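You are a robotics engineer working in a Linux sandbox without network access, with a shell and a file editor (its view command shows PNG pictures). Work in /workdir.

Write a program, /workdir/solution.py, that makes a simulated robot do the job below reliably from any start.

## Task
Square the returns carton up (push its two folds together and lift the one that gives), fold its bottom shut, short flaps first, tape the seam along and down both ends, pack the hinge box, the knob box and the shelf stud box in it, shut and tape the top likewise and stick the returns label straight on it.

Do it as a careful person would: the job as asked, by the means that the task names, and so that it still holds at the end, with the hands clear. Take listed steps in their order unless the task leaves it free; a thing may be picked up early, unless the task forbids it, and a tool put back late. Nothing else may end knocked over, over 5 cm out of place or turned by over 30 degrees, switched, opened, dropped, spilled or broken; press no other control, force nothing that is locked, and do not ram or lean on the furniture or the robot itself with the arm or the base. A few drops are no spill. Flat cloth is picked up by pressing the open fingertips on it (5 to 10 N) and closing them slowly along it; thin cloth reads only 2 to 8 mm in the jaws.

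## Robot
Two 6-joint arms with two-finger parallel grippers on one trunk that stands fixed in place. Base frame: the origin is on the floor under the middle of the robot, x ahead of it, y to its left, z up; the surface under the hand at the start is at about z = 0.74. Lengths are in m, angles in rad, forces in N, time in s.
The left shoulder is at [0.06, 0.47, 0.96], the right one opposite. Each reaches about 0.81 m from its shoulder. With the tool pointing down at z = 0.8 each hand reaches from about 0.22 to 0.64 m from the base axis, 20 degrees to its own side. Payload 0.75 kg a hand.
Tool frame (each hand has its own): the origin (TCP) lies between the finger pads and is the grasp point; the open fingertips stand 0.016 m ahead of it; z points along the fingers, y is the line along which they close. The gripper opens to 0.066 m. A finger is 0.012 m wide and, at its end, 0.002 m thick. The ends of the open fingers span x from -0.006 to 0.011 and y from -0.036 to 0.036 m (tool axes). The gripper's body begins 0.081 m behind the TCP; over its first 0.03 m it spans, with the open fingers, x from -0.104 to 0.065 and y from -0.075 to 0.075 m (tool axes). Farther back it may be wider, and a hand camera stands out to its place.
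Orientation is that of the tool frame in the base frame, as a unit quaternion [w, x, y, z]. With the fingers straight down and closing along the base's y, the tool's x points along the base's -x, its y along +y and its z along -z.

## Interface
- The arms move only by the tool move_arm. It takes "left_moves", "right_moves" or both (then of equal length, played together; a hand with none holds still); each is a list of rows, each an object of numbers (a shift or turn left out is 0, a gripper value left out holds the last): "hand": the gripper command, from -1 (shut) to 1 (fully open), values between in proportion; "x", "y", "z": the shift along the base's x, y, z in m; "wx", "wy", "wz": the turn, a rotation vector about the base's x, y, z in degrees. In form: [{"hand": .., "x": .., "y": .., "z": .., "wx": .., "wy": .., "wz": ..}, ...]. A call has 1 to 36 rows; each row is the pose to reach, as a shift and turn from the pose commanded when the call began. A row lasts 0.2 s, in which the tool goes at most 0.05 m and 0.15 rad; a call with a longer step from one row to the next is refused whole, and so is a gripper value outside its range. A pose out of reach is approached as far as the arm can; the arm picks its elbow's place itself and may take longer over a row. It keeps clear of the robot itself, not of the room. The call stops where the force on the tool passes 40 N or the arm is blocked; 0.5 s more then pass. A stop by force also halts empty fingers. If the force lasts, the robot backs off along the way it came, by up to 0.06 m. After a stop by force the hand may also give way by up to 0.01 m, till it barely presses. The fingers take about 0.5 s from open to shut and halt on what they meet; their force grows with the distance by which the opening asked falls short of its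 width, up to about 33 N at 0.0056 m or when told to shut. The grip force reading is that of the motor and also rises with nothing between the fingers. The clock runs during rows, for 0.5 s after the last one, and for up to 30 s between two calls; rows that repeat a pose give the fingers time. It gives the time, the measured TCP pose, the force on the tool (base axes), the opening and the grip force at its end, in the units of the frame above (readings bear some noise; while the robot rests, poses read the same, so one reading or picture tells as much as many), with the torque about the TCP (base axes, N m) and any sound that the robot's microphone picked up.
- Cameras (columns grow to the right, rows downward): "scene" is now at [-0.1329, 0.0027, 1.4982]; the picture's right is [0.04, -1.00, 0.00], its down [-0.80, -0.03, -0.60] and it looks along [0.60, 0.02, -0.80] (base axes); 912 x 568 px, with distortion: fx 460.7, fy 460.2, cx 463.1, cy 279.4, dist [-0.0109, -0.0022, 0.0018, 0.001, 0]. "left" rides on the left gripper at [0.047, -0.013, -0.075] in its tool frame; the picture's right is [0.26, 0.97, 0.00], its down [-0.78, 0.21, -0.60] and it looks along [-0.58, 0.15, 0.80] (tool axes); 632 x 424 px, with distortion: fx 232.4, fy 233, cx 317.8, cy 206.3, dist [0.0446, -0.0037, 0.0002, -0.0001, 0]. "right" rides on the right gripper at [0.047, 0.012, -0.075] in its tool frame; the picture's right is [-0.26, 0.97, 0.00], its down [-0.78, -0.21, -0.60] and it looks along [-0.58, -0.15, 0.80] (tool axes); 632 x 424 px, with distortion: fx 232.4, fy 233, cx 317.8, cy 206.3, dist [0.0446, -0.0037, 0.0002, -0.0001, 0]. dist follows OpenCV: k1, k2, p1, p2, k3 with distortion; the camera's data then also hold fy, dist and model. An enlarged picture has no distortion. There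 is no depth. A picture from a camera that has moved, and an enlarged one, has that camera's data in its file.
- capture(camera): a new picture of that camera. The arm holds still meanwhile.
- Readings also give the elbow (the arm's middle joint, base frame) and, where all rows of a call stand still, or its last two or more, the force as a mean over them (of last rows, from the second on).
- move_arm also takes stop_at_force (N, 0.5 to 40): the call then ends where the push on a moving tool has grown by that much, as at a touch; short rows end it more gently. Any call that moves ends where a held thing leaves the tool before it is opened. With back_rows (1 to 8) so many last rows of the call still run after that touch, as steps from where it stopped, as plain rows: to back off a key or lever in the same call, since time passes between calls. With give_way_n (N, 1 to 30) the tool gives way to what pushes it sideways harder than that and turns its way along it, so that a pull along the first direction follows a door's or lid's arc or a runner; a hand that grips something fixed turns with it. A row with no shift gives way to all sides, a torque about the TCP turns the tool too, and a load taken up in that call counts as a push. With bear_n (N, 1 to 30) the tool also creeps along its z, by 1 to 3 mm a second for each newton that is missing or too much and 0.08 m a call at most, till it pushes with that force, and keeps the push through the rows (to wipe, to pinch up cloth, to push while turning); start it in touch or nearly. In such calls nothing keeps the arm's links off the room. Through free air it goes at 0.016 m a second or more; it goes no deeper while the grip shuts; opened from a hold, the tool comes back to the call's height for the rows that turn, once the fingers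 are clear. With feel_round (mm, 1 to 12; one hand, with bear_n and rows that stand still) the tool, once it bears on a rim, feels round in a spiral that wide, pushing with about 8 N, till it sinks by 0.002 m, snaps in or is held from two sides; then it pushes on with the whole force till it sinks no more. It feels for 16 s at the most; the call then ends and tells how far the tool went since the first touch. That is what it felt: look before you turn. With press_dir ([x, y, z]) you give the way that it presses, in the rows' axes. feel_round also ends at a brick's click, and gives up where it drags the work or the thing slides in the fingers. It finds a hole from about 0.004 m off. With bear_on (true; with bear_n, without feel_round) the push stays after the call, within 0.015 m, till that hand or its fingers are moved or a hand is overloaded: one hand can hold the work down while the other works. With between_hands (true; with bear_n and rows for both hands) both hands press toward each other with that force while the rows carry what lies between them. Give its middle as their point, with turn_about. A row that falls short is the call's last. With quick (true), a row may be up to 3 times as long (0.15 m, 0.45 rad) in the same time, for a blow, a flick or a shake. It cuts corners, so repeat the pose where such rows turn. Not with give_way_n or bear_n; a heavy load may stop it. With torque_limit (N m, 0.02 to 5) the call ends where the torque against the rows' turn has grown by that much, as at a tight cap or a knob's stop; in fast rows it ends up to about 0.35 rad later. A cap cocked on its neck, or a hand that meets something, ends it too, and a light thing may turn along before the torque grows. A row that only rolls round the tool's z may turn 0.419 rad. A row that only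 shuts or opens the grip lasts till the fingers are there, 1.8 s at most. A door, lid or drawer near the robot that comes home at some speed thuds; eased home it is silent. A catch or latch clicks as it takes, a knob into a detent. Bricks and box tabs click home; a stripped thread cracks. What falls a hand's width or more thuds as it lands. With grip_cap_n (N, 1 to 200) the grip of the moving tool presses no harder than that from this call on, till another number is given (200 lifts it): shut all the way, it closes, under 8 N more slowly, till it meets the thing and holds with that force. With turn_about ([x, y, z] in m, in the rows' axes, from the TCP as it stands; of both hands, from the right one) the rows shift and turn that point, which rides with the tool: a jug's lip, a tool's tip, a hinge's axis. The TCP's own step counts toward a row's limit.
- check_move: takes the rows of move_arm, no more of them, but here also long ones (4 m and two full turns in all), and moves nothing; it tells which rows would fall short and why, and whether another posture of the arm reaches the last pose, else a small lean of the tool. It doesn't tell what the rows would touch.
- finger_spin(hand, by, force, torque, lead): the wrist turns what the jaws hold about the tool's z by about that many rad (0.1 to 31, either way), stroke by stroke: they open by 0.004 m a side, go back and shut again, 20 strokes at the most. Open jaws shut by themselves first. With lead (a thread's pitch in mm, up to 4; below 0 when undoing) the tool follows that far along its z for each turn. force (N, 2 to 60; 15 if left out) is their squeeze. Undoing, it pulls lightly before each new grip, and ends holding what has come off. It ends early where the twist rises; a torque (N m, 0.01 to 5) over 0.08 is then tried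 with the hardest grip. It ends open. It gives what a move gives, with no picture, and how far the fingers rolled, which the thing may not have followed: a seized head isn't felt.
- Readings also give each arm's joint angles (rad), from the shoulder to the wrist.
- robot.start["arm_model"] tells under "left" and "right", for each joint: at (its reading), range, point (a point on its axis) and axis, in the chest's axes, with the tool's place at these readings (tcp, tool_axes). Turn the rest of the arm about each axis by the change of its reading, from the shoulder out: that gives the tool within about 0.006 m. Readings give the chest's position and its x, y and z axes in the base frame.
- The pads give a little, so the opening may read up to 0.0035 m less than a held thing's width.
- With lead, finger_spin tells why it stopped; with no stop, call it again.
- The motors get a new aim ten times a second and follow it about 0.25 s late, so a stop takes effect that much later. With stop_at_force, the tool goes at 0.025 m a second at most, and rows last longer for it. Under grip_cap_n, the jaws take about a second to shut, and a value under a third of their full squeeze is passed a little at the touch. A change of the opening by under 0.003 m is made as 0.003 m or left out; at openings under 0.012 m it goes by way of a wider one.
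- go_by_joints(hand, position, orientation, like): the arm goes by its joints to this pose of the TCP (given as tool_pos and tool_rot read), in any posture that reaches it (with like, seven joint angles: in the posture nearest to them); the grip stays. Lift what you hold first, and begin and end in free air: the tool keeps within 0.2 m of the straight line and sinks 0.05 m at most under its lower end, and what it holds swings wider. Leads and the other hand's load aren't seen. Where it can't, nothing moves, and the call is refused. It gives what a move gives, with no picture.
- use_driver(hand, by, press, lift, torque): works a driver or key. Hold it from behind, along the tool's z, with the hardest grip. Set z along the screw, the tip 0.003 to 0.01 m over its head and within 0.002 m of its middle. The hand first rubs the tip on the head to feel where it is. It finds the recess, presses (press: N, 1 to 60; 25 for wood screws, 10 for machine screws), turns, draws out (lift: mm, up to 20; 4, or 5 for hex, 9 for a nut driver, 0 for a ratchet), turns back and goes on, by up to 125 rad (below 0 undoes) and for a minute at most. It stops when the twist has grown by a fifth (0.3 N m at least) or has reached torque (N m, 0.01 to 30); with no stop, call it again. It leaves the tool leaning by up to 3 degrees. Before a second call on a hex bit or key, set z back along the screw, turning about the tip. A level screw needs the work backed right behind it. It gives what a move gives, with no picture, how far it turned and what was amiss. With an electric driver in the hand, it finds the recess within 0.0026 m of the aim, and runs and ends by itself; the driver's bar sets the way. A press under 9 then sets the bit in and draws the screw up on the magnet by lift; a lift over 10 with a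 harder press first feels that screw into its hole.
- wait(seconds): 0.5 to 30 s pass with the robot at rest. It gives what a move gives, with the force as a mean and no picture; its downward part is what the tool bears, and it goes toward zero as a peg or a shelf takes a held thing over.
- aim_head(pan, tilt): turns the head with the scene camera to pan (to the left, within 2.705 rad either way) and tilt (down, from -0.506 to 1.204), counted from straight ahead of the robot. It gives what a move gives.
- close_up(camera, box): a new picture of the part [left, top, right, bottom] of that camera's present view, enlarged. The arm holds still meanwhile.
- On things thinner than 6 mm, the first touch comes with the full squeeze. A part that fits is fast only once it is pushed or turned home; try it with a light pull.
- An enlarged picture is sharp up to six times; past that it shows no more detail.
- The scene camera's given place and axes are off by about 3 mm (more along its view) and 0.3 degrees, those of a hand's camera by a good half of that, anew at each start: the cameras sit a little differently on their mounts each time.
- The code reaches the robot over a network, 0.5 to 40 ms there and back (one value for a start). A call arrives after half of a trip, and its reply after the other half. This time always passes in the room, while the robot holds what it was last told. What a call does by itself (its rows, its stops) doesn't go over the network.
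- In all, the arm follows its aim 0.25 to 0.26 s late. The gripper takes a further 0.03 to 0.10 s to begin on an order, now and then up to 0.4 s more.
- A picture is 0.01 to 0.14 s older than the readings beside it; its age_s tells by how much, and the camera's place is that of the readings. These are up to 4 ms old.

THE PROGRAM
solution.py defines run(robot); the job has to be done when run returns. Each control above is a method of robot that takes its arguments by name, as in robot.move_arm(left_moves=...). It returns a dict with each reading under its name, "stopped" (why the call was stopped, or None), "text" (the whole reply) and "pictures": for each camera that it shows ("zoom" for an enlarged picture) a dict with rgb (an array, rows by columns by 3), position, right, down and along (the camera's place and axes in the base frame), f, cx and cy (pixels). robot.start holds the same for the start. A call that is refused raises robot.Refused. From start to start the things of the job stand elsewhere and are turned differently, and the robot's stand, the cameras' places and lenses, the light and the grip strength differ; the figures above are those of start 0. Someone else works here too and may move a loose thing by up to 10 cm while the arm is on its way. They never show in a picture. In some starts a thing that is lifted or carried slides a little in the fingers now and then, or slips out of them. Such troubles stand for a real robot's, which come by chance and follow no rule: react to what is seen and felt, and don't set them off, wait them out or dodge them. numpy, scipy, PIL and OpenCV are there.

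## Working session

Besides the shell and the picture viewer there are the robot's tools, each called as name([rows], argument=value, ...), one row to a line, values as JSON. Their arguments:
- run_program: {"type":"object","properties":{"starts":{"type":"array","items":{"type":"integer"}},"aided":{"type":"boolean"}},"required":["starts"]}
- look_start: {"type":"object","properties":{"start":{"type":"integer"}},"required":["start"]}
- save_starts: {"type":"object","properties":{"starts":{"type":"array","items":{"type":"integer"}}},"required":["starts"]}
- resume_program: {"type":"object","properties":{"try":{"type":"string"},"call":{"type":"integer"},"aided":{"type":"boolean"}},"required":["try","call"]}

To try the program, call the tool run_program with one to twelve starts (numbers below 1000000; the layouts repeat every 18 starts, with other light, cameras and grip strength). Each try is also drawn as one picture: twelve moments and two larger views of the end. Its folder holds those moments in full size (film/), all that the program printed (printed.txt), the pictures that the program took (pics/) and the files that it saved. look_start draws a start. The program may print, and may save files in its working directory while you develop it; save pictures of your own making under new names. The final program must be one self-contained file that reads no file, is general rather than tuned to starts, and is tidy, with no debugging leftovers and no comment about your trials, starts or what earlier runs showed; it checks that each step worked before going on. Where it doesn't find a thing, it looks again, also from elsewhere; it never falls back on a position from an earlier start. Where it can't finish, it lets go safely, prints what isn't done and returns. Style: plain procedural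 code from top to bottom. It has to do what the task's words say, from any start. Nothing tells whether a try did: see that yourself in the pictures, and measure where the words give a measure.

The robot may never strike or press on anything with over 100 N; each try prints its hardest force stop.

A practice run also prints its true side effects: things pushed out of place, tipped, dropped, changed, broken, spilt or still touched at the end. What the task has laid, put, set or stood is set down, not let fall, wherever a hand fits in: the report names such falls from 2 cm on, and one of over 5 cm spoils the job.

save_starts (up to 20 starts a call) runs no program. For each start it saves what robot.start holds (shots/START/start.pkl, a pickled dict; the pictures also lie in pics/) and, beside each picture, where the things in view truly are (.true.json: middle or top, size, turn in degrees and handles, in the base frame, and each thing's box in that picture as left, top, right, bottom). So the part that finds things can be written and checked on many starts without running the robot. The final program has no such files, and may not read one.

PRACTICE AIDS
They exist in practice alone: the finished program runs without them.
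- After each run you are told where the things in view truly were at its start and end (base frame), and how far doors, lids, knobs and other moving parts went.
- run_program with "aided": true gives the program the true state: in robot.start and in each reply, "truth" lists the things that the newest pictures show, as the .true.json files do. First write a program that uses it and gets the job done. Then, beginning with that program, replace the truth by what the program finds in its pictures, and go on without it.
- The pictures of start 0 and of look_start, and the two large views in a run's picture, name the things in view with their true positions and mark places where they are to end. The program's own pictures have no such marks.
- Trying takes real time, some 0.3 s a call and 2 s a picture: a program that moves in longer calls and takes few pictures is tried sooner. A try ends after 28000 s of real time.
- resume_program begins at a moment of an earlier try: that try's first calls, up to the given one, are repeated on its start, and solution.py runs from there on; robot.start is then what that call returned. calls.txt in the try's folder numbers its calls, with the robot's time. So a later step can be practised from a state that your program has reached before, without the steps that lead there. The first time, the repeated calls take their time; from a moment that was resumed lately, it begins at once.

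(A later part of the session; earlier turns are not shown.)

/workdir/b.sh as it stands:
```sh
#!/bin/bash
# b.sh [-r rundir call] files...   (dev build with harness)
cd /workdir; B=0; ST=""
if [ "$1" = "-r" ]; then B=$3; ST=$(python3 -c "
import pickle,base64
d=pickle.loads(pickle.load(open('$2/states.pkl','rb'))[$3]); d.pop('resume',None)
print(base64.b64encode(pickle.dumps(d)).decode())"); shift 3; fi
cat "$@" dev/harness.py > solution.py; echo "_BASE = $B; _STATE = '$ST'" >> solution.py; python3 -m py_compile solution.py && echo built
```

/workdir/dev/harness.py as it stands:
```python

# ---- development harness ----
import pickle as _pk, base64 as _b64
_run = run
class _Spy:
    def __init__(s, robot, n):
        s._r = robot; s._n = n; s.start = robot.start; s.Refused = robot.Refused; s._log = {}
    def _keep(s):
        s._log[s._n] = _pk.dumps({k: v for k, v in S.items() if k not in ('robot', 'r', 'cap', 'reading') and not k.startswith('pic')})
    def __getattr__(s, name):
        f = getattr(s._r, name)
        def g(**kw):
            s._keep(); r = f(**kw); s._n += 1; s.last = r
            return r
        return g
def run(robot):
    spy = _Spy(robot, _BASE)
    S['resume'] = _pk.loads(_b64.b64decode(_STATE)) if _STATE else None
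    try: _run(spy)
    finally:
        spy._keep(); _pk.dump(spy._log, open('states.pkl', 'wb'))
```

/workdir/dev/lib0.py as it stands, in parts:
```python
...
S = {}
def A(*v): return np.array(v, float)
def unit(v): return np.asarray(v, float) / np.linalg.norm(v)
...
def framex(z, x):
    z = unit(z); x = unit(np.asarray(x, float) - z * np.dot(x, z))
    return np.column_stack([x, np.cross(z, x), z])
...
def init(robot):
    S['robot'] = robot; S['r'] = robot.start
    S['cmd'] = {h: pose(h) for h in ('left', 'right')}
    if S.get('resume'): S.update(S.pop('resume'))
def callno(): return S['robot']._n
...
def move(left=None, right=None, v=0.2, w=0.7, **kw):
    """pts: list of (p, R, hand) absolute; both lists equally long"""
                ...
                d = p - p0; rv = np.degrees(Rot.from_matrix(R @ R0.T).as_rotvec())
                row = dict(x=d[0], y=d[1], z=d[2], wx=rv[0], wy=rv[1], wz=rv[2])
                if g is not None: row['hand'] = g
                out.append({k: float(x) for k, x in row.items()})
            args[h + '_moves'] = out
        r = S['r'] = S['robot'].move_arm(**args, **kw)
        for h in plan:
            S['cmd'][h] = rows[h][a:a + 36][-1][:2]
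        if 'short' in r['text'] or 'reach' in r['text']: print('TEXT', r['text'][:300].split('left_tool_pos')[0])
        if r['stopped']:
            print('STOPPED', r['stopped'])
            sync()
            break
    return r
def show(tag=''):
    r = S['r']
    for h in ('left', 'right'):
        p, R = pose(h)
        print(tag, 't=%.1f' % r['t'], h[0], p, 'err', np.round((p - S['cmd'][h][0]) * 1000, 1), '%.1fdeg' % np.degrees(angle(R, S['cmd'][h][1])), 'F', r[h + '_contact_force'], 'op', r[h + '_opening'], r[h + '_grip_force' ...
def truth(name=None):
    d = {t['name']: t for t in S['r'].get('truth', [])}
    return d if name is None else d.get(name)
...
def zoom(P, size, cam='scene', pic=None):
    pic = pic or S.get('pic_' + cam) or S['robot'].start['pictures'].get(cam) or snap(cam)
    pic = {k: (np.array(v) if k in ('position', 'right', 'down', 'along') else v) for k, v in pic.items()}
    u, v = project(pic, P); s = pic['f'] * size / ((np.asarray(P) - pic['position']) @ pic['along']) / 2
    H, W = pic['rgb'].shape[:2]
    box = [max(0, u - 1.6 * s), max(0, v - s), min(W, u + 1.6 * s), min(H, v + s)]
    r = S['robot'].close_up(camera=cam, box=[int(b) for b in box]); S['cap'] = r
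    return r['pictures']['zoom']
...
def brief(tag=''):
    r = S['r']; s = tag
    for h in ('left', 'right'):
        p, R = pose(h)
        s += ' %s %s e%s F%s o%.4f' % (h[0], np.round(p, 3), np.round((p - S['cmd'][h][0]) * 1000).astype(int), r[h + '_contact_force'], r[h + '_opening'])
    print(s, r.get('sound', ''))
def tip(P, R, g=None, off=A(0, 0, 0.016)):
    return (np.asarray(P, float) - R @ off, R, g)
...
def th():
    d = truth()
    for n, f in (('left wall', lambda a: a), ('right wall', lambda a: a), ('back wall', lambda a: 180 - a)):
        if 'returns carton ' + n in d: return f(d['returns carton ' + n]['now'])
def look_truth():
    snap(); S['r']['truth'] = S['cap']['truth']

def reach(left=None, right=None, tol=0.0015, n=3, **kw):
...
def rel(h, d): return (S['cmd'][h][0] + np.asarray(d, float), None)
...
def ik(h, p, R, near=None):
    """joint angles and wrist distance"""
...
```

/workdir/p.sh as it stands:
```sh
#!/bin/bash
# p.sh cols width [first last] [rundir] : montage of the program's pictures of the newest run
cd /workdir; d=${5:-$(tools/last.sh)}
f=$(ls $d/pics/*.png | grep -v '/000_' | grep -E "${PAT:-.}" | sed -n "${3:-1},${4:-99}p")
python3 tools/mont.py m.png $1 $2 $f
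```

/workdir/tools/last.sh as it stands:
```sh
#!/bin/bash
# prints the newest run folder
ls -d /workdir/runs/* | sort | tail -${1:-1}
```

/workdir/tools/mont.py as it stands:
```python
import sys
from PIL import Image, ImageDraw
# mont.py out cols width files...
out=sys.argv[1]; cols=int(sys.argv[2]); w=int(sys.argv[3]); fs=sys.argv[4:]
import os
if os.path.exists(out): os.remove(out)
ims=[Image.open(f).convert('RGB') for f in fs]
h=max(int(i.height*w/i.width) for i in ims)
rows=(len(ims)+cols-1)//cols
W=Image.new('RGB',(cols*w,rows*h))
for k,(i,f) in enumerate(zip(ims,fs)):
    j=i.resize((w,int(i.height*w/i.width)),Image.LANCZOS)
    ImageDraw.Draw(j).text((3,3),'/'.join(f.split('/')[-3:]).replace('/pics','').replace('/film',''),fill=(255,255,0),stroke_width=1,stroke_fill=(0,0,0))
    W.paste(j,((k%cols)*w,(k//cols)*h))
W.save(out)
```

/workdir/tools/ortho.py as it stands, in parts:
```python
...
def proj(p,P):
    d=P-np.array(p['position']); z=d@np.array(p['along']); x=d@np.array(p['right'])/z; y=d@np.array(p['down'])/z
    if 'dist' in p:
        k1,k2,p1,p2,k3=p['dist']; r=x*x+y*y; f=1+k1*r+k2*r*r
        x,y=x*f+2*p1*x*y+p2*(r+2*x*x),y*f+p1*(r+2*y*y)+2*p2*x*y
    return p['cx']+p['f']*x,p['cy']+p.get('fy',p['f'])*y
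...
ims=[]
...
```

run_program(starts=[0], aided=true)

```text
start 0: the program ran to its end; ended at 35 s after 29 calls; force stops 0; side effects: rt carton left is still touched; rt gun is still touched; picture: runs/017_start0/film.png
truly, at the start (base frame, m): returns carton middle [0.375, -0.132, 0.742], turned -90.0 degrees; hinge box middle [0.338, 0.208, 0.759], turned -56.0 degrees; returns carton inside top [0.331, -0.133, 0.818], turned -90.0 degrees; knob box middle [0.325, 0.058, 0.759], turned 24.0 degrees; shelf stud box middle [0.531, 0.038, 0.754], turned 117.0 degrees; returns label middle [0.523, 0.204, 0.815], turned -117.0 degrees; returns carton left wall middle [0.375, -0.097, 0.748], turned to 2.0 degrees (shut 90.0, open 0.0); returns carton left bottom flap middle [0.29, -0.098, 0.748], turned to 0.0 degrees (shut 90.0, open 0.0); returns carton front bottom flap middle [0.287, -0.133, 0.742], turned to 0.0 degrees (shut 90.0, open 0.0); label feeder middle [0.546, 0.193, 0.777], turned -117.0 degrees; returns carton left top flap middle [0.46, -0.097, 0.748], turned to 0.0 degrees (shut 90.0, open 0.0); returns carton front top flap middle [0.464, -0.132, 0.742], turned to 0.0 degrees (shut 90.0, open 0.0); returns carton back wall middle [0.376, -0.282, 0.751], turned to 178.0 degrees (shut 90.0, open 0.0); returns carton back bottom flap middle [0.288, -0.283, 0.751], turned to 0.0 degrees (shut 90.0, open 0.0); returns carton back top flap middle [0.465, -0.282, 0.751], turned to 0.0 degrees (shut 90.0, open 0.0)
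truly, at the end (base frame, m): returns carton middle [0.379, -0.139, 0.742], turned -90.0 degrees; hinge box middle [0.338, 0.208, 0.759], turned -56.0 degrees; returns carton inside top [0.335, -0.139, 0.819], turned -90.0 degrees; knob box middle [0.325, 0.058, 0.759], turned 24.0 degrees; shelf stud box middle [0.531, 0.038, 0.754], turned 117.0 degrees; returns label middle [0.523, 0.204, 0.815], turned -117.0 degrees; returns carton left wall middle [0.379, -0.104, 0.748], turned to 2.0 degrees (shut 90.0, open 0.0); returns carton left top flap middle [0.464, -0.104, 0.748], turned to 0.0 degrees (shut 90.0, open 0.0); blue tape gun middle [0.35, -0.273, 0.955], turned 1.0 degrees; returns carton front top flap middle [0.468, -0.139, 0.742], turned to 0.0 degrees (shut 90.0, open 0.0); returns carton left bottom flap middle [0.294, -0.104, 0.748], turned to 0.0 degrees (shut 90.0, open 0.0); returns carton front bottom flap middle [0.29, -0.139, 0.742], turned to -0.0 degrees (shut 90.0, open 0.0); returns carton back wall middle [0.379, -0.289, 0.751], turned to 178.0 degrees (shut 90.0, open 0.0); returns carton back top flap middle [0.467, -0.289, 0.751], turned to 0.5 degrees (shut 90.0, open 0.0); returns carton back bottom flap middle [0.29, -0.289, 0.751], turned to 0.0 degrees (shut 90.0, open 0.0); label feeder middle [0.546, 0.193, 0.777], turned -117.0 degrees
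truly, parts that move: returns carton left wall turns from 90 (shut) to 0 (open) degrees: 2 at the start, 2 to 2 on the way, 2 at the end; returns carton left bottom flap turns from 90 (shut) to 0 (open) degrees: 0 at the start, 0 to 0 on the way, 0 at the end; returns carton front bottom flap turns from 90 (shut) to 0 (open) degrees: 0 at the start, 0 to 0 on the way, -0 at the end; returns carton left top flap turns from 90 (shut) to 0 (open) degrees: 0 at the start, 0 to 0 on the way, 0 at the end; returns carton front top flap turns from 90 (shut) to 0 (open) degrees: 0 at the start, 0 to 0 on the way, 0 at the end; returns carton back wall turns from 90 (shut) to 0 (open) degrees: 178 at the start, 178 to 178 on the way, 178 at the end; returns carton back bottom flap turns from 90 (shut) to 0 (open) degrees: 0 at the start, 0 to 0 on the way, 0 at the end; returns carton back top flap turns from 90 (shut) to 0 (open) degrees: 0 at the start, 0 to 0.6 on the way, 0.5 at the end
grip #9 roller [ 0.648 -0.569  0.769] tilt -158 side 90 head -149 slip [-0.  0.  1.] F [1.3, -0.3, 4.2] 0.0216 
rolled #10 roller [ 0.64  -0.588  0.757] tilt 27 side 26 head -12 slip [2. 2. 1.] F [-3.0, 2.1, -1.6] 0.0216 
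up #11 roller [ 0.591 -0.539  0.823] tilt 42 side 2 head -29 slip [2. 1. 1.] F [3.2, -1.5, -5.8] 0.0216 
60 #12 roller [ 0.451 -0.272  0.82 ] tilt 73 side 2 head 1 slip [2. 1. 1.] F [-1.1, -0.3, -5.0] 0.0216 
60 #15 roller [ 0.472 -0.27   0.781] tilt 69 side 0 head 1 slip [3. 1. 1.] F [-2.7, 0.4, -3.8] 0.0216 
dn #16 roller [ 0.472 -0.27   0.777] tilt 69 side -0 head 1 slip [3. 1. 1.] F [-1.6, 1.0, -2.6] 0.0216 
dn #17 roller [ 0.471 -0.27   0.77 ] tilt 70 side -0 head 1 slip [3. 1. 1.] F [-2.1, 0.8, -2.4] 0.0216 
dn #18 roller [ 0.474 -0.27   0.765] tilt 69 side -0 head 1 slip [3. 1. 1.] F [-1.7, 0.9, -2.5] 0.0216 
dn #19 roller [ 0.475 -0.266  0.765] tilt 69 side -1 head 1 slip [3. 1. 1.] F [-3.4, -0.1, 3.1] 0.0216 
dn #20 roller [ 0.48  -0.266  0.764] tilt 68 side -1 head 2 slip [4. 1. 1.] F [-3.5, 0.1, 7.3] 0.0216 
pull #22 roller [ 0.466 -0.267  0.764] tilt 66 side -1 head 1 slip [3. 0. 0.] F [4.5, 0.8, 4.7] 0.0216 
pull #23 roller [ 0.441 -0.268  0.765] tilt 66 side -1 head -0 slip [ 3.  0. -0.] F [3.8, 1.1, 3.6] 0.0216 
pull #24 roller [ 0.417 -0.269  0.765] tilt 66 side -1 head -0 slip [ 3.  0. -0.] F [3.4, 0.3, 3.2] 0.0216 
pull #25 roller [ 0.39  -0.269  0.765] tilt 66 side -1 head 1 slip [3. 1. 0.] F [3.4, 1.6, 2.7] 0.0216 
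pull #26 roller [ 0.364 -0.269  0.765] tilt 67 side -1 head 1 slip [3. 1. 0.] F [2.5, 0.5, 0.9] 0.0216 
lift #28 roller [ 0.355 -0.273  0.805] tilt 68 side -0 head 0 slip [3. 0. 0.] F [1.7, 1.0, -7.1] 0.0216
```

```bash
cd /workdir && ./p.sh 3 600 2; head -3 $(tools/last.sh)/printed.txt
```

```text
grip #9 roller [ 0.648 -0.569  0.769] tilt -158 side 90 head -149 slip [-0.  0.  1.] F [1.3, -0.3, 4.2] 0.0216 
rolled #10 roller [ 0.64  -0.588  0.757] tilt 27 side 26 head -12 slip [2. 2. 1.] F [-3.0, 2.1, -1.6] 0.0216 
up #11 roller [ 0.591 -0.539  0.823] tilt 42 side 2 head -29 slip [2. 1. 1.] F [3.2, -1.5, -5.8] 0.0216 
```

View /workdir/m.png

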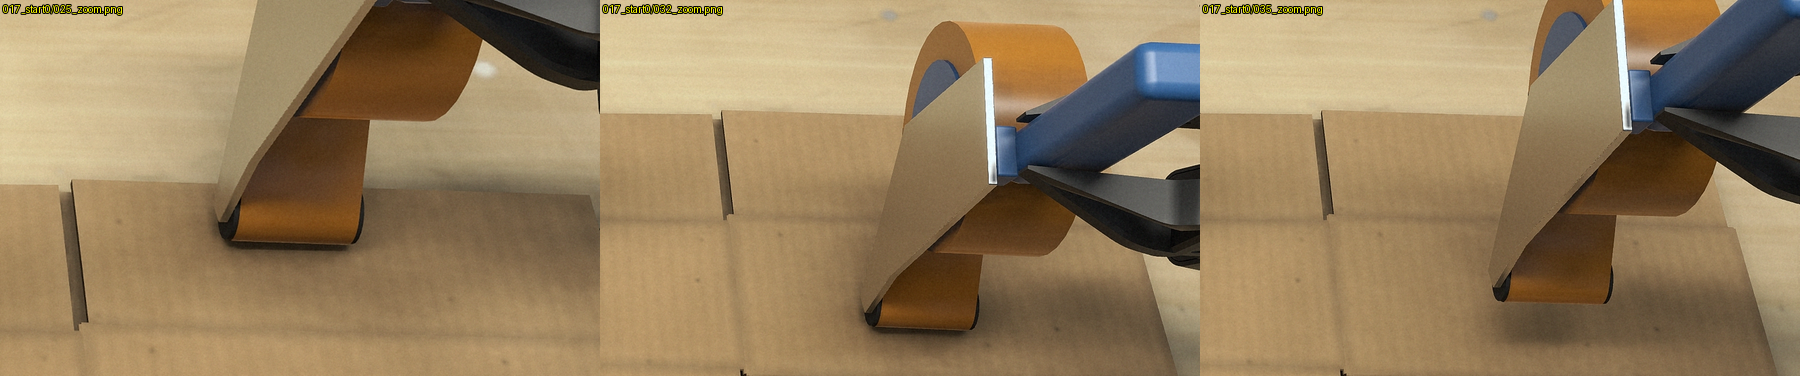

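```bash
cd /workdir
cut -c1-200 runs/013_start0/printed.txt | head -40
```

```text
 l [ 0.398 -0.01   0.761] e[10  9  1] F[1.8, 6.1, 4.1] o0.0660 r [ 0.379 -0.387  0.822] e[  3 -11   5] F[1.7, -8.3, 1.8] o0.0660 
 #46 C [0.392, -0.129, 0.742] yaw -92.0 tilt 0 | th=26.2 
40 l [ 0.397 -0.009  0.761] e[10 10  1] F[0.7, 5.1, 2.7] o0.0660 r [ 0.377 -0.369  0.852] e[  2 -13   2] F[1.5, -6.7, 0.5] o0.0660 
 #47 C [0.391, -0.129, 0.742] yaw -92.0 tilt 0 | th=40.1 
55 l [ 0.398 -0.009  0.76 ] e[10 10  1] F[0.0, 8.4, 5.1] o0.0660 r [ 0.379 -0.341  0.879] e[  4 -13   4] F[1.3, -7.4, 2.0] o0.0660 
 #48 C [0.391, -0.13, 0.742] yaw -92.0 tilt 0 | th=56.2 
70 l [ 0.397 -0.008  0.759] e[10 10  0] F[1.3, 6.1, 2.3] o0.0660 r [ 0.379 -0.302  0.9  ] e[ 3 -7  7] F[0.3, -4.0, 4.2] o0.0660 
 #49 C [0.389, -0.134, 0.742] yaw -92.0 tilt 0 | th=75.2 
80 l [ 0.395 -0.012  0.761] e[7 6 2] F[0.8, 1.5, 1.4] o0.0660 r [ 0.377 -0.275  0.905] e[ 1 -4  6] F[-0.9, -2.3, 1.6] o0.0660 
 #50 C [0.383, -0.14, 0.742] yaw -92.0 tilt 0 | th=88.1 
90 l [ 0.394 -0.014  0.761] e[6 5 2] F[0.9, 1.2, 0.6] o0.0660 r [ 0.376 -0.25   0.907] e[ 0 -5  7] F[-0.3, -2.4, 2.3] o0.0660 
 #51 C [0.381, -0.143, 0.744] yaw -91.0 tilt 1 | th=98.0 
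97 l [ 0.386 -0.014  0.767] e[ -1   5 -16] F[3.1, -1.6, -3.0] o0.0660 r [ 0.376 -0.245  0.907] e[ 1 -1  8] F[0.7, -0.5, 1.1] o0.0660 
 #53 C [0.381, -0.146, 0.746] yaw -91.0 tilt 2 | th=100.8 
105 l [ 0.389 -0.019  0.803] e[  2   7 -18] F[3.5, -0.6, -2.8] o0.0660 r [ 0.377 -0.25   0.906] e[ 1 -1  7] F[1.1, -1.0, 1.3] o0.0660 
 #54 C [0.382, -0.167, 0.747] yaw -91.0 tilt 3 | th=105.9 
115 l [ 0.39  -0.027  0.828] e[  3  12 -25] F[0.2, 2.1, -3.7] o0.0660 r [ 0.378 -0.251  0.905] e[ 2 -3  7] F[0.7, -2.6, 2.1] o0.0660 
 #55 C [0.396, -0.19, 0.758] yaw -87.0 tilt 7 | th=117.5 
125 l [ 0.391 -0.04   0.848] e[  3  11 -25] F[-0.5, 2.2, -2.8] o0.0660 r [ 0.376 -0.244  0.904] e[ 1 -5  5] F[-1.3, -2.4, 0.9] o0.0660 
 #57 C [0.394, -0.192, 0.781] yaw -83.0 tilt 14 | th=131.6 
130 l [ 0.392 -0.044  0.855] e[  4  12 -26] F[-0.3, 4.2, -3.3] o0.0660 r [ 0.376 -0.238  0.903] e[ 0 -6  5] F[-1.9, -3.5, 1.3] o0.0660 
 #58 C [0.388, -0.179, 0.79] yaw -85.0 tilt 20 | th=135.0 
115 #60 C [0.394, -0.197, 0.772] yaw -85.0 tilt 11 | th=128.2 
105 #61 C [0.383, -0.194, 0.746] yaw -89.0 tilt 2 | th=116.2 
97 #62 C [0.38, -0.191, 0.742] yaw -90.0 tilt 0 | th=111.2 
90 #63 C [0.38, -0.191, 0.742] yaw -90.0 tilt 0 | th=111.1 
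80 #64 C [0.38, -0.191, 0.742] yaw -90.0 tilt 0 | th=109.1 
70 #65 C [0.38, -0.191, 0.742] yaw -90.0 tilt 0 | th=101.2 
60 #66 C [0.38, -0.191, 0.742] yaw -90.0 tilt 0 | th=92.5 
 #67 C [0.378, -0.181, 0.742] yaw -91.0 tilt 0 | th=61.2 
 #68 C [0.378, -0.179, 0.742] yaw -91.0 tilt 0 | th=61.1 
```

```bash
cd /workdir && cat > dev/clib.py <<'E'
def carton():
    """centre, u (left to right), n (front to back), t (to top), theta"""
    d=truth(); c=d['returns carton']; a=np.radians(c['yaw']); u=A(np.cos(a),np.sin(a),0)
    w=[d[k] for k in ('returns carton left wall','returns carton back wall','returns carton right wall') if k in d]
    t=unit(-np.array(w[0]['axis'])); u=unit(u-t*(u@t)); n=np.cross(u,t); T=np.radians(th())
    O=np.array(c['centre'])+0.00175*n+0.075*(np.cos(T)*u+np.sin(T)*n)
    return O,u,n,t,th()
def cs(tag=''):
    O,u,n,t,T=carton(); s='%s #%d O%s u%.0f t%s th%.1f '%(tag,callno(),np.round(O,3),np.degrees(np.arctan2(u[1],u[0])),np.round(t,2),T)
    for k,f in sorted(truth().items()):
        if 'flap' in k and abs(f['now'])>1.5: s+='%s=%.0f '%(''.join(w[0] for w in k.split()[2:4]),f['now'])
    print(s,'FL',np.round(S['r']['left_contact_force']).astype(int),'FR',np.round(S['r']['right_contact_force']).astype(int),S['r'].get('sound',''))
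def side_hand(d,m,beta):
    b=np.radians(beta); return framex(d*np.cos(b)-m*np.sin(b),-(m*np.cos(b)+d*np.sin(b)))
CORNER=A(-0.004,0,0.016)
def pair(C,u,rho,beta,gap,g=None):
    f=np.cross(Z,u); m=Z*np.cos(np.radians(rho))+f*np.sin(np.radians(rho))
    return tip(C-u*(0.1135+gap),side_hand(u,m,beta),g,CORNER),tip(C+u*(0.1135+gap),side_hand(-u,m,beta),g,CORNER)
def both(pts,**kw): return move(left=[p[0] for p in pts],right=[p[1] for p in pts],**kw)
def hd(deg): return A(np.cos(np.radians(deg)),np.sin(np.radians(deg)),0)
E
cat > dev/e9.py <<'E'
def run(robot):
    init(robot); look_truth(); cs()
    move(left=rel('left',A(0,0.06,0.02)),right=rel('right',A(0,0,0.03)),v=0.05); cs()
    move(left=rel('left',A(0,0.02,0.06)),right=rel('right',A(0,-0.09,0))); cs()
    O,u,n,t,T=carton(); C=O+Z*0.0
    L,R=pair(C,u,-45,35,0.045,1); reach(left=L,right=R); cs('pre'); look_truth()
    both([pair(C,u,-45,35,-0.014)],v=0.04); cs('squeeze'); brief()
    zoom(C,0.35)
    both([pair(C+Z*0.1,u,-45,35,-0.014)],v=0.08); cs('lift'); brief()
    W=A(0.40,-0.12,0.74)
    both([pair(C+Z*0.1+(W+Z*0.18-C-Z*0.1)*k,hd(-90+50*k),-45+90*k,35,-0.014) for k in np.linspace(0.1,1,10)],w=0.5); cs('turned'); brief()
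    zoom(W+Z*0.15,0.4)
    both([pair(W+Z*0.12,hd(-40),45,35,-0.014)],v=0.05); cs('down'); brief()
    both([pair(W+Z*0.12,hd(-40),45,35,0.04)],v=0.05); cs('free'); brief()
    zoom(W+Z*0.15,0.4)
E
./b.sh -r runs/013_start0 63 dev/lib0.py dev/clib.py dev/e9.py
```

```text
built
```

resume_program(try="runs/013_start0", call=63, aided=true)

```text
start 0: the program ran to its end; ended at 91 s after 16 calls; force stops 0; side effects: none; picture: runs/018_start0/film.png
truly, at the start (base frame, m): returns carton middle [0.375, -0.132, 0.742], turned -90.0 degrees; hinge box middle [0.338, 0.208, 0.759], turned -56.0 degrees; returns carton inside top [0.331, -0.133, 0.818], turned -90.0 degrees; knob box middle [0.325, 0.058, 0.759], turned 24.0 degrees; shelf stud box middle [0.531, 0.038, 0.754], turned 117.0 degrees; returns label middle [0.523, 0.204, 0.815], turned -117.0 degrees; returns carton left wall middle [0.375, -0.097, 0.748], turned to 2.0 degrees (shut 90.0, open 0.0); returns carton left bottom flap middle [0.29, -0.098, 0.748], turned to 0.0 degrees (shut 90.0, open 0.0); returns carton front bottom flap middle [0.287, -0.133, 0.742], turned to 0.0 degrees (shut 90.0, open 0.0); label feeder middle [0.546, 0.193, 0.777], turned -117.0 degrees; returns carton left top flap middle [0.46, -0.097, 0.748], turned to 0.0 degrees (shut 90.0, open 0.0); returns carton front top flap middle [0.464, -0.132, 0.742], turned to 0.0 degrees (shut 90.0, open 0.0); returns carton back wall middle [0.376, -0.282, 0.751], turned to 178.0 degrees (shut 90.0, open 0.0); returns carton back bottom flap middle [0.288, -0.283, 0.751], turned to 0.0 degrees (shut 90.0, open 0.0); returns carton back top flap middle [0.465, -0.282, 0.751], turned to 0.0 degrees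 (shut 90.0, open 0.0)
truly, at the end (base frame, m): returns carton middle [0.374, -0.135, 0.742], turned -90.0 degrees; hinge box middle [0.301, 0.423, 0.759], turned 0.0 degrees; returns carton inside top [0.329, -0.136, 0.818], turned -90.0 degrees; knob box middle [0.292, 0.335, 0.759], turned 0.0 degrees; shelf stud box middle [0.531, 0.038, 0.754], turned 117.0 degrees; returns label middle [0.523, 0.204, 0.815], turned -117.0 degrees; returns carton back top flap middle [0.463, -0.158, 0.894], turned to -0.0 degrees (shut 90.0, open 0.0); returns carton back wall middle [0.374, -0.159, 0.894], turned to 99.2 degrees (shut 90.0, open 0.0); returns carton left wall middle [0.373, -0.035, 0.818], turned to 80.8 degrees (shut 90.0, open 0.0); returns carton left bottom flap middle [0.288, -0.036, 0.818], turned to -0.0 degrees (shut 90.0, open 0.0); returns carton left top flap middle [0.458, -0.035, 0.818], turned to 0.5 degrees (shut 90.0, open 0.0); returns carton right top flap middle [0.46, -0.258, 0.817], turned to -0.0 degrees (shut 90.0, open 0.0); returns carton right wall middle [0.375, -0.259, 0.817], turned to 80.8 degrees (shut 90.0, open 0.0); returns carton back bottom flap middle [0.285, -0.16, 0.894], turned to -0.0 degrees (shut 90.0, open 0.0); returns carton right bottom flap middle [0.29, -0.26, 0.817], turned to -0.0 degrees (shut 90.0, open 0.0); returns carton front top flap middle [0.463, -0.135, 0.742], turned to 0.0 degrees (shut 90.0, open 0.0)
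truly, parts that move: returns carton left wall turns from 90 (shut) to 0 (open) degrees: 2 at the start, 2 to 135 on the way, 80.8 at the end; returns carton left bottom flap turns from 90 (shut) to 0 (open) degrees: 0 at the start, 0 to 0 on the way, -0 at the end; returns carton front bottom flap turns from 90 (shut) to 0 (open) degrees: 0 at the start, 0 to 0.3 on the way, 0.3 at the end; returns carton left top flap turns from 90 (shut) to 0 (open) degrees: 0 at the start, 0 to 0.5 on the way, 0.5 at the end; returns carton front top flap turns from 90 (shut) to 0 (open) degrees: 0 at the start, 0 to 0 on the way, 0 at the end; returns carton back wall turns from 90 (shut) to 0 (open) degrees: 178 at the start, 45 to 178 on the way, 99.2 at the end; returns carton back bottom flap turns from 90 (shut) to 0 (open) degrees: 0 at the start, 0 to 0 on the way, -0 at the end; returns carton back top flap turns from 90 (shut) to 0 (open) degrees: 0 at the start, 0 to 0 on the way, -0 at the end
 0.374 -0.146  0.818] u-89 t[ 1.    0.01 -0.  ] th81.4  FL [-5  2  1] FR [-4 -1  1] 
 l [0.403 0.01  0.858] e[27 98 36] F[-4.7, 2.1, 0.7] o0.0660 r [ 0.37  -0.244  0.935] e[ -6  74 113] F[-3.8, -0.6, 0.9] o0.0660 
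lift #74 O[ 0.374 -0.147  0.818] u-89 t[ 1.    0.01 -0.  ] th80.8  FL [ 0  0 -1] FR [ 0  0 -2] 
 l [0.406 0.008 0.942] e[30 96 21] F[-0.2, 0.3, -1.4] o0.0660 r [ 0.373 -0.242  1.028] e[ -3  76 106] F[-0.5, 0.3, -2.4] o0.0660 
LIMIT right [ 0.477 -0.215  0.925] [ 0.3   1.14  0.    0.45  0.88  2.23 -1.42] 0.601
LIMIT right [ 0.482 -0.207  0.925] [ 0.32  1.24  0.    0.27  0.94  2.34 -1.27] 0.619
LIMIT right [ 0.486 -0.199  0.924] [ 0.35  1.26  0.    0.27  0.94  2.39 -1.23] 0.637
LIMIT right [ 0.491 -0.191  0.924] [ 0.37  1.27  0.    0.27  0.94  2.44 -1.17] 0.654
TEXT t: 87.7

turned #75 O[ 0.374 -0.147  0.818] u-89 t[ 1.    0.01 -0.  ] th80.8  FL [ 4 -2 -1] FR [-6 -2 -1] 
 l [0.368 0.042 0.956] e[53 84 32] F[3.6, -2.5, -1.2] o0.0660 r [ 0.441 -0.182  1.036] e[-50   9 111] F[-6.0, -2.3, -0.9] o0.0660 
LIMIT right [ 0.491 -0.191  0.914] [ 0.37  1.28  0.    0.27  0.93  2.43 -1.19] 0.654
LIMIT right [ 0.491 -0.191  0.904] [ 0.37  1.3   0.    0.27  0.91  2.42 -1.21] 0.653
LIMIT right [ 0.491 -0.191  0.894] [ 0.37  1.31  0.    0.27  0.9   2.41 -1.23] 0.653
LIMIT right [ 0.491 -0.191  0.884] [ 0.37  1.33  0.    0.27  0.89  2.4  -1.25] 0.653
LIMIT right [ 0.491 -0.191  0.874] [ 0.37  1.34  0.    0.27  0.87  2.39 -1.26] 0.653
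LIMIT right [ 0.491 -0.191  0.864] [ 0.37  1.36  0.    0.27  0.86  2.38 -1.28] 0.653
down #77 O[ 0.374 -0.147  0.818] u-89 t[ 1.    0.01 -0.  ] th80.8  FL [0 0 2] FR [0 0 1] 
 l [0.367 0.042 0.906] e[52 85 42] F[0.3, 0.2, 1.9] o0.0660 r [ 0.442 -0.182  0.979] e[-49   9 114] F[-0.5, -0.2, 0.7] o0.0660 
LIMIT right [ 0.498 -0.196  0.864] [ 0.36  1.36  0.    0.27  0.85  2.39 -1.29] 0.657
LIMIT right [ 0.504 -0.202  0.864] [ 0.35  1.36  0.    0.27  0.84  2.4  -1.3 ] 0.662
LIMIT right [ 0.511 -0.208  0.864] [ 0.33  1.36  0.    0.27  0.83  2.41 -1.32] 0.666
LIMIT right [ 0.518 -0.214  0.864] [ 0.32  1.36  0.    0.27  0.82  2.42 -1.33] 0.671
LIMIT right [ 0.525 -0.22   0.864] [ 0.31  1.36  0.    0.27  0.82  2.43 -1.34] 0.676
LIMIT right [ 0.532 -0.225  0.864] [ 0.3   1.36  0.    0.27  0.81  2.43 -1.35] 0.68
TEXT t: 90.6

free #78 O[ 0.374 -0.147  0.818] u-89 t[ 1.    0.01 -0.  ] th80.8  FL [ 3 -2 -2] FR [-6 -1  1] 
 l [0.344 0.058 0.897] e[71 66 33] F[2.9, -1.6, -1.8] o0.0660 r [ 0.451 -0.189  0.974] e[-81  36 109] F[-6.0, -1.0, 0.8] o0.0660
```

```bash
cd /workdir && PAT=zoom ./p.sh 3 600; head -5 $(tools/last.sh)/printed.txt; ls $(tools/last.sh)/pics/*.png | wc -l
```

```text
 #64 O[ 0.38  -0.164  0.814] u-90 t[ 1. -0. -0.] th111.1  FL [-2  4  2] FR [0 1 1] 
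 #65 O[ 0.38  -0.203  0.818] u-90 t[ 1. -0. -0.] th81.1  FL [ 3 -2 -3] FR [ 0  0 -1] 
 #66 O[ 0.38  -0.203  0.818] u-90 t[ 1. -0. -0.] th80.8  FL [ 3 -3 -2] FR [1 0 0] 
TEXT t: 76.5

5
```

View /workdir/m.png

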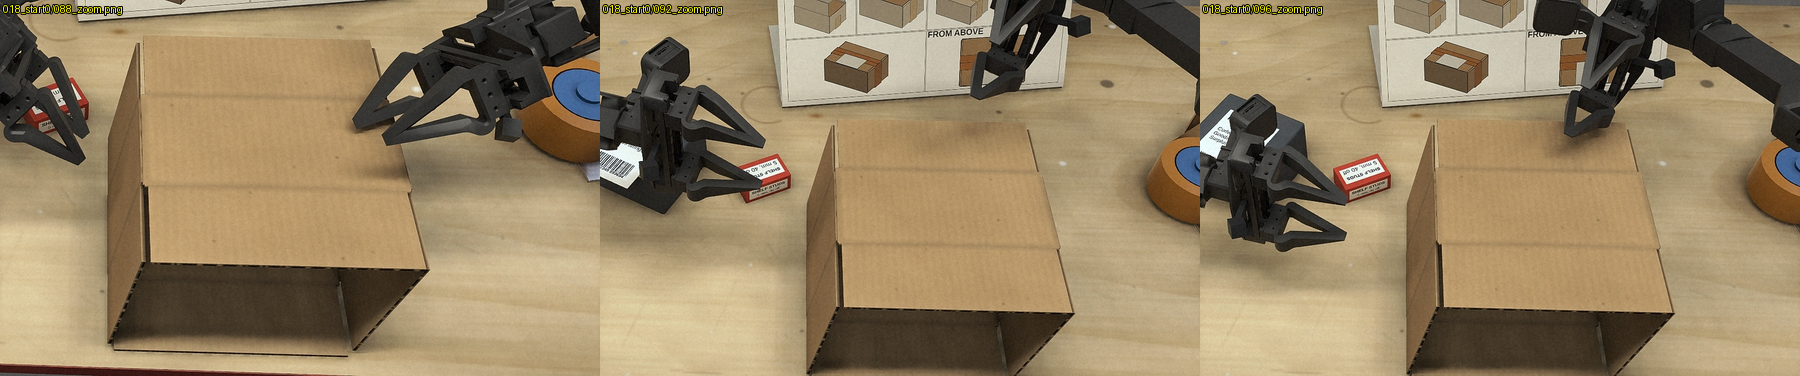

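```bash
cd /workdir && python3 - <<'E'
s=open('dev/lib0.py').read()
s=s.replace("print('TEXT', r['text'][:300].split('left_tool_pos')[0])","print('TEXT', [l for l in r['text'].split('\\n') if 'short' in l or 'reach' in l])")
open('dev/lib0.py','w').write(s)
E
head -12 runs/018_start0/printed.txt | cut -c1-250
cat > dev/e9.py <<'E'
def run(robot):
    init(robot); look_truth(); show()
    O,u,n,t,T=carton(); C=O+Z*0.0
    L,R=pair(C,u,-45,35,0.045,1); print(ik('left',*L[:2]),ik('right',*R[:2]))
    move(left=L,right=R); show(); print(S['r'].keys())
E
./b.sh -r runs/018_start0 66 dev/lib0.py dev/clib.py dev/e9.py
```

```text
 #64 O[ 0.38  -0.164  0.814] u-90 t[ 1. -0. -0.] th111.1  FL [-2  4  2] FR [0 1 1] 
 #65 O[ 0.38  -0.203  0.818] u-90 t[ 1. -0. -0.] th81.1  FL [ 3 -2 -3] FR [ 0  0 -1] 
 #66 O[ 0.38  -0.203  0.818] u-90 t[ 1. -0. -0.] th80.8  FL [ 3 -3 -2] FR [1 0 0] 
TEXT t: 76.5

TEXT t: 77.2

TEXT t: 78.0

TEXT t: 78.7

pre #70 O[ 0.38  -0.203  0.818] u-90 t[ 1. -0. -0.] th80.8  FL [-2  3  2] FR [-1  0  0] 
built
```

resume_program(try="runs/018_start0", call=66, aided=true)

```text
start 0: the program ran to its end; ended at 77 s after 2 calls; force stops 0; side effects: none; picture: runs/019_start0/film.png
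truly, at the start (base frame, m): returns carton middle [0.375, -0.132, 0.742], turned -90.0 degrees; hinge box middle [0.338, 0.208, 0.759], turned -56.0 degrees; returns carton inside top [0.331, -0.133, 0.818], turned -90.0 degrees; knob box middle [0.325, 0.058, 0.759], turned 24.0 degrees; shelf stud box middle [0.531, 0.038, 0.754], turned 117.0 degrees; returns label middle [0.523, 0.204, 0.815], turned -117.0 degrees; returns carton left wall middle [0.375, -0.097, 0.748], turned to 2.0 degrees (shut 90.0, open 0.0); returns carton left bottom flap middle [0.29, -0.098, 0.748], turned to 0.0 degrees (shut 90.0, open 0.0); returns carton front bottom flap middle [0.287, -0.133, 0.742], turned to 0.0 degrees (shut 90.0, open 0.0); label feeder middle [0.546, 0.193, 0.777], turned -117.0 degrees; returns carton left top flap middle [0.46, -0.097, 0.748], turned to 0.0 degrees (shut 90.0, open 0.0); returns carton front top flap middle [0.464, -0.132, 0.742], turned to 0.0 degrees (shut 90.0, open 0.0); returns carton back wall middle [0.376, -0.282, 0.751], turned to 178.0 degrees (shut 90.0, open 0.0); returns carton back bottom flap middle [0.288, -0.283, 0.751], turned to 0.0 degrees (shut 90.0, open 0.0); returns carton back top flap middle [0.465, -0.282, 0.751], turned to 0.0 degrees (shut 90.0, open 0.0)
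truly, at the end (base frame, m): returns carton middle [0.38, -0.191, 0.742], turned -90.0 degrees; hinge box middle [0.301, 0.423, 0.759], turned 0.0 degrees; knob box middle [0.292, 0.335, 0.759], turned 0.0 degrees; shelf stud box middle [0.531, 0.038, 0.754], turned 117.0 degrees; returns label middle [0.523, 0.204, 0.815], turned -117.0 degrees; returns carton right wall middle [0.38, -0.315, 0.817], turned to 80.8 degrees (shut 90.0, open 0.0); returns carton left wall middle [0.381, -0.091, 0.818], turned to 80.8 degrees (shut 90.0, open 0.0); returns carton right bottom flap middle [0.295, -0.315, 0.817], turned to -0.0 degrees (shut 90.0, open 0.0); returns carton right top flap middle [0.465, -0.315, 0.817], turned to -0.0 degrees (shut 90.0, open 0.0); returns carton left top flap middle [0.465, -0.092, 0.818], turned to 0.5 degrees (shut 90.0, open 0.0); returns carton back wall middle [0.38, -0.215, 0.894], turned to 99.2 degrees (shut 90.0, open 0.0); returns carton left bottom flap middle [0.296, -0.091, 0.818], turned to -0.0 degrees (shut 90.0, open 0.0); returns carton back bottom flap middle [0.291, -0.215, 0.894], turned to -0.0 degrees (shut 90.0, open 0.0); returns carton back top flap middle [0.469, -0.215, 0.894], turned to -0.0 degrees (shut 90.0, open 0.0); returns carton front bottom flap middle [0.291, -0.191, 0.742], turned to 0.3 degrees (shut 90.0, open 0.0); returns carton front top flap middle [0.469, -0.191, 0.742], turned to 0.0 degrees (shut 90.0, open 0.0)
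truly, parts that move: returns carton left wall turns from 90 (shut) to 0 (open) degrees: 2 at the start, 2 to 111.1 on the way, 80.8 at the end; returns carton left bottom flap turns from 90 (shut) to 0 (open) degrees: 0 at the start, 0 to 0 on the way, -0 at the end; returns carton front bottom flap turns from 90 (shut) to 0 (open) degrees: 0 at the start, 0 to 0.3 on the way, 0.3 at the end; returns carton left top flap turns from 90 (shut) to 0 (open) degrees: 0 at the start, 0 to 0.5 on the way, 0.5 at the end; returns carton front top flap turns from 90 (shut) to 0 (open) degrees: 0 at the start, 0 to 0 on the way, 0 at the end; returns carton back wall turns from 90 (shut) to 0 (open) degrees: 178 at the start, 68.9 to 178 on the way, 99.2 at the end; returns carton back bottom flap turns from 90 (shut) to 0 (open) degrees: 0 at the start, 0 to 0 on the way, -0 at the end; returns carton back top flap turns from 90 (shut) to 0 (open) degrees: 0 at the start, 0 to 0 on the way, -0 at the end
 t=75.2 l [0.386  0.0623 0.8329] err [-1.7  0.5 -7.3] 0.5deg F [3.4, -1.3, -2.5] op 0.066 0.1 q [0.661, 0.565, 0.0, 1.827, 1.412, 0.665, -2.068]
 t=75.2 r [ 0.3739 -0.3347  0.931 ] err [-1.8  1.5  2.2] 1.2deg F [-0.1, 0.8, -0.5] op 0.066 0.0 q [-0.117, 0.159, 0.0, 2.21, 1.11, 1.274, -2.311]
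(array([0.96  , 0.7016, 0.    , 1.8382, 2.8808, 0.5626, 2.4175]), np.float64(0.41319416962849026)) (array([-0.2927,  0.4803,  0.    ,  2.4826,  1.6566,  1.1306,  2.4521]), np.float64(0.25165815699572813))
TEXT ['left hand out of reach, approached as far as the arm can: row 4 (row 4: joint 6 at its end (1 is at the shoulder); short by 0.008 m and 0.07 rad)', 'right hand out of reach, approached as far as the arm can: row 4 (row 4: joint 6 at its end (1 is at the shoulder); short by 0.014 m and 0.087 rad)']
 t=76.7 l [0.3824 0.011  0.831 ] err [ 6.6 40.1  9. ] 18.9deg F [-0.5, 1.5, 1.6] op 0.066 0.0 q [0.833, 0.597, 0.0, 1.873, 2.199, 0.45, -3.053]
 t=76.7 r [ 0.3742 -0.3559  0.878 ] err [-1.6 21.  56. ] 20.9deg F [0.4, 0.0, 2.5] op 0.066 0.1 q [-0.199, 0.234, 0.0, 2.4, 1.36, 1.094, -3.054]
dict_keys(['stopped', 'text', 't', 'left_tool_pos', 'left_tool_rot', 'left_contact_force', 'left_ft_torque', 'left_opening', 'left_grip_force', 'left_joint angles', 'left_elbow', 'left hand out of reach, approached as far as the arm can', 'right_tool_pos', 'right_tool_rot', 'right_contact_force', 'right_ft_torque', 'right_opening', 'right_grip_force', 'right_joint angles', 'right_elbow', 'right hand out of reach, approached as far as the arm can', "left joints allow a turn about the tool's z of", "right joints allow a turn about the tool's z of", 'chest position', 'chest axes', 'head pan, tilt', 'truth', 'pictures'])
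```

```bash
cd /workdir
python3 - <<'E'
import json
for k in range(18):
    d={t['name']:t for t in json.load(open(f'/workdir/shots/{k}/pics/000_scene.true.json'))['things']}
    f=lambda n:('%.2f,%5.2f,%4d'%(*d[n]['centre'][:2],d[n]['yaw']) if n in d else ' '*15)
    print('%2d C %s F %s H %s K %s S %s'%(k,f('returns carton'),f('label feeder'),f('hinge box'),f('knob box'),f('shelf stud box')))
E
cat dev/e6.py
```

```text
 0 C 0.38,-0.13, -90 F 0.55, 0.19,-117 H 0.34, 0.21, -56 K 0.33, 0.06,  24 S 0.53, 0.04, 117
 1 C 0.43,-0.08, -79 F 0.42, 0.25, -64 H 0.26, 0.25, 177 K 0.28, 0.08, 100 S 0.43, 0.10, -31
 2 C 0.48,-0.08, -95 F 0.63, 0.27, -66 H 0.42, 0.28, 153 K 0.41, 0.12, -10 S 0.55, 0.09,  23
 3 C 0.39,-0.04,-114 F 0.48, 0.27, -75 H 0.44, 0.13,  -9 K 0.26, 0.19, -75 S 0.32, 0.31, -73
 4 C                 F                 H 0.50, 0.21, -86 K 0.39, 0.10,  10 S 0.62, 0.06,-178
 5 C                 F                 H 0.45, 0.24, 179 K 0.35, 0.07,  33 S 0.53, 0.04, 158
 6 C 0.42,-0.06, -84 F 0.58, 0.31, -95 H 0.45, 0.28, -33 K 0.37, 0.11, 163 S 0.53, 0.16,  54
 7 C 0.46,-0.18, -58 F 0.68, 0.13, -66 H 0.47, 0.16,  29 K 0.49, 0.00, 178 S 0.64,-0.07,  24
 8 C 0.42,-0.14,-117 F 0.60, 0.12, -91 H 0.33, 0.16,  -1 K 0.47, 0.05,-174 S 0.60,-0.04, -97
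 9 C 0.31,-0.25, -90 F 0.39, 0.13, -54 H 0.24, 0.16,-104 K 0.24,-0.03, 106 S 0.40,-0.08, -24
10 C 0.40,-0.16,-112 F 0.50, 0.12, -90 H 0.38, 0.11, -76 K 0.25, 0.04,  84 S 0.53,-0.01,  94
11 C 0.40,-0.15, -97 F 0.61, 0.12, -79 H 0.32, 0.29,  82 K 0.36, 0.06,-103 S 0.48, 0.04, -87
12 C                 F 0.60, 0.05, -80 H 0.50,-0.08,-149 K 0.49, 0.04,  85 S 0.36,-0.12,-162
13 C 0.36,-0.17, -90 F 0.50, 0.12, -90 H 0.34, 0.19,  38 K 0.25, 0.04,  26 S 0.51, 0.01,  27
14 C 0.43,-0.16,-123 F 0.50, 0.17, -90 H 0.26, 0.10,-142 K 0.32, 0.28, 125 S 0.53, 0.02,  62
15 C 0.49,-0.05, -94 F 0.57, 0.34, -80 H 0.43, 0.26,  18 K 0.37, 0.37, -42 S 0.45, 0.12,  58
16 C 0.36,-0.12, -83 F 0.56, 0.12, -98 H 0.25, 0.19, -93 K 0.38, 0.05, 143 S 0.44, 0.15, 124
17 C 0.43,-0.19, -60 F 0.66, 0.17, -88 H 0.35, 0.12, -89 K 0.38, 0.00,-128 S 0.49, 0.04, -81
import pickle
def run(robot):
    init(robot)
    move(left=(A(0.28,0.50,1.15),DOWN),right=(A(0.28,-0.62,1.15),DOWN),v=0.24)
    out=[]
    for pan in (-0.2,):
        r=robot.aim_head(pan=pan,tilt=0.95)
        p=snap(); out.append((p,S['cap']['truth']))
    for P,s in ((A(0.42,-0.15,0.74),0.55),(A(0.48,0.17,0.74),0.55),(A(0.48,-0.5,0.74),0.55)):
        z=zoom(P,s); out.append((z,S['cap']['truth']))
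    pickle.dump(out,open('survey.pkl','wb'))
```

```bash
cd /workdir && cat > tools/ortho0.py <<'E'
import pickle,sys,numpy as np,cv2
exec(open('/workdir/tools/ortho.py').read().split('res=')[0])
res=0.004
X,Y=np.meshgrid(np.arange(0.92,0.04,-res),np.arange(0.68,-0.84,-res),indexing='ij')
P=np.stack([X,Y,0*X+0.74],-1); ims=[]
for k in range(18):
    p=pickle.load(open(f'/workdir/shots/{k}/start.pkl','rb'))['pictures']['scene']
    u,v=proj(p,P); im=cv2.remap(p['rgb'],u.astype('f'),v.astype('f'),cv2.INTER_LINEAR)[...,::-1].copy()
    px=lambda x,y:(int((0.68-y)/res),int((0.92-x)/res))
    for x in np.arange(0.1,0.9,0.1):
        for y in np.arange(-0.8,0.61,0.1): cv2.circle(im,px(x,y),2 if abs(y)<.01 or abs(x-.4)<.01 else 1,(255,0,0),-1)
    cv2.putText(im,str(k),(5,20),0,0.6,(0,255,255),2); ims.append(im)
while len(ims)%5: ims.append(ims[0]*0)
cv2.imwrite('/workdir/m.png',np.vstack([np.hstack(ims[i:i+5]) for i in range(0,len(ims),5)]))
E
python3 tools/ortho0.py
```

```text
(no output)
```

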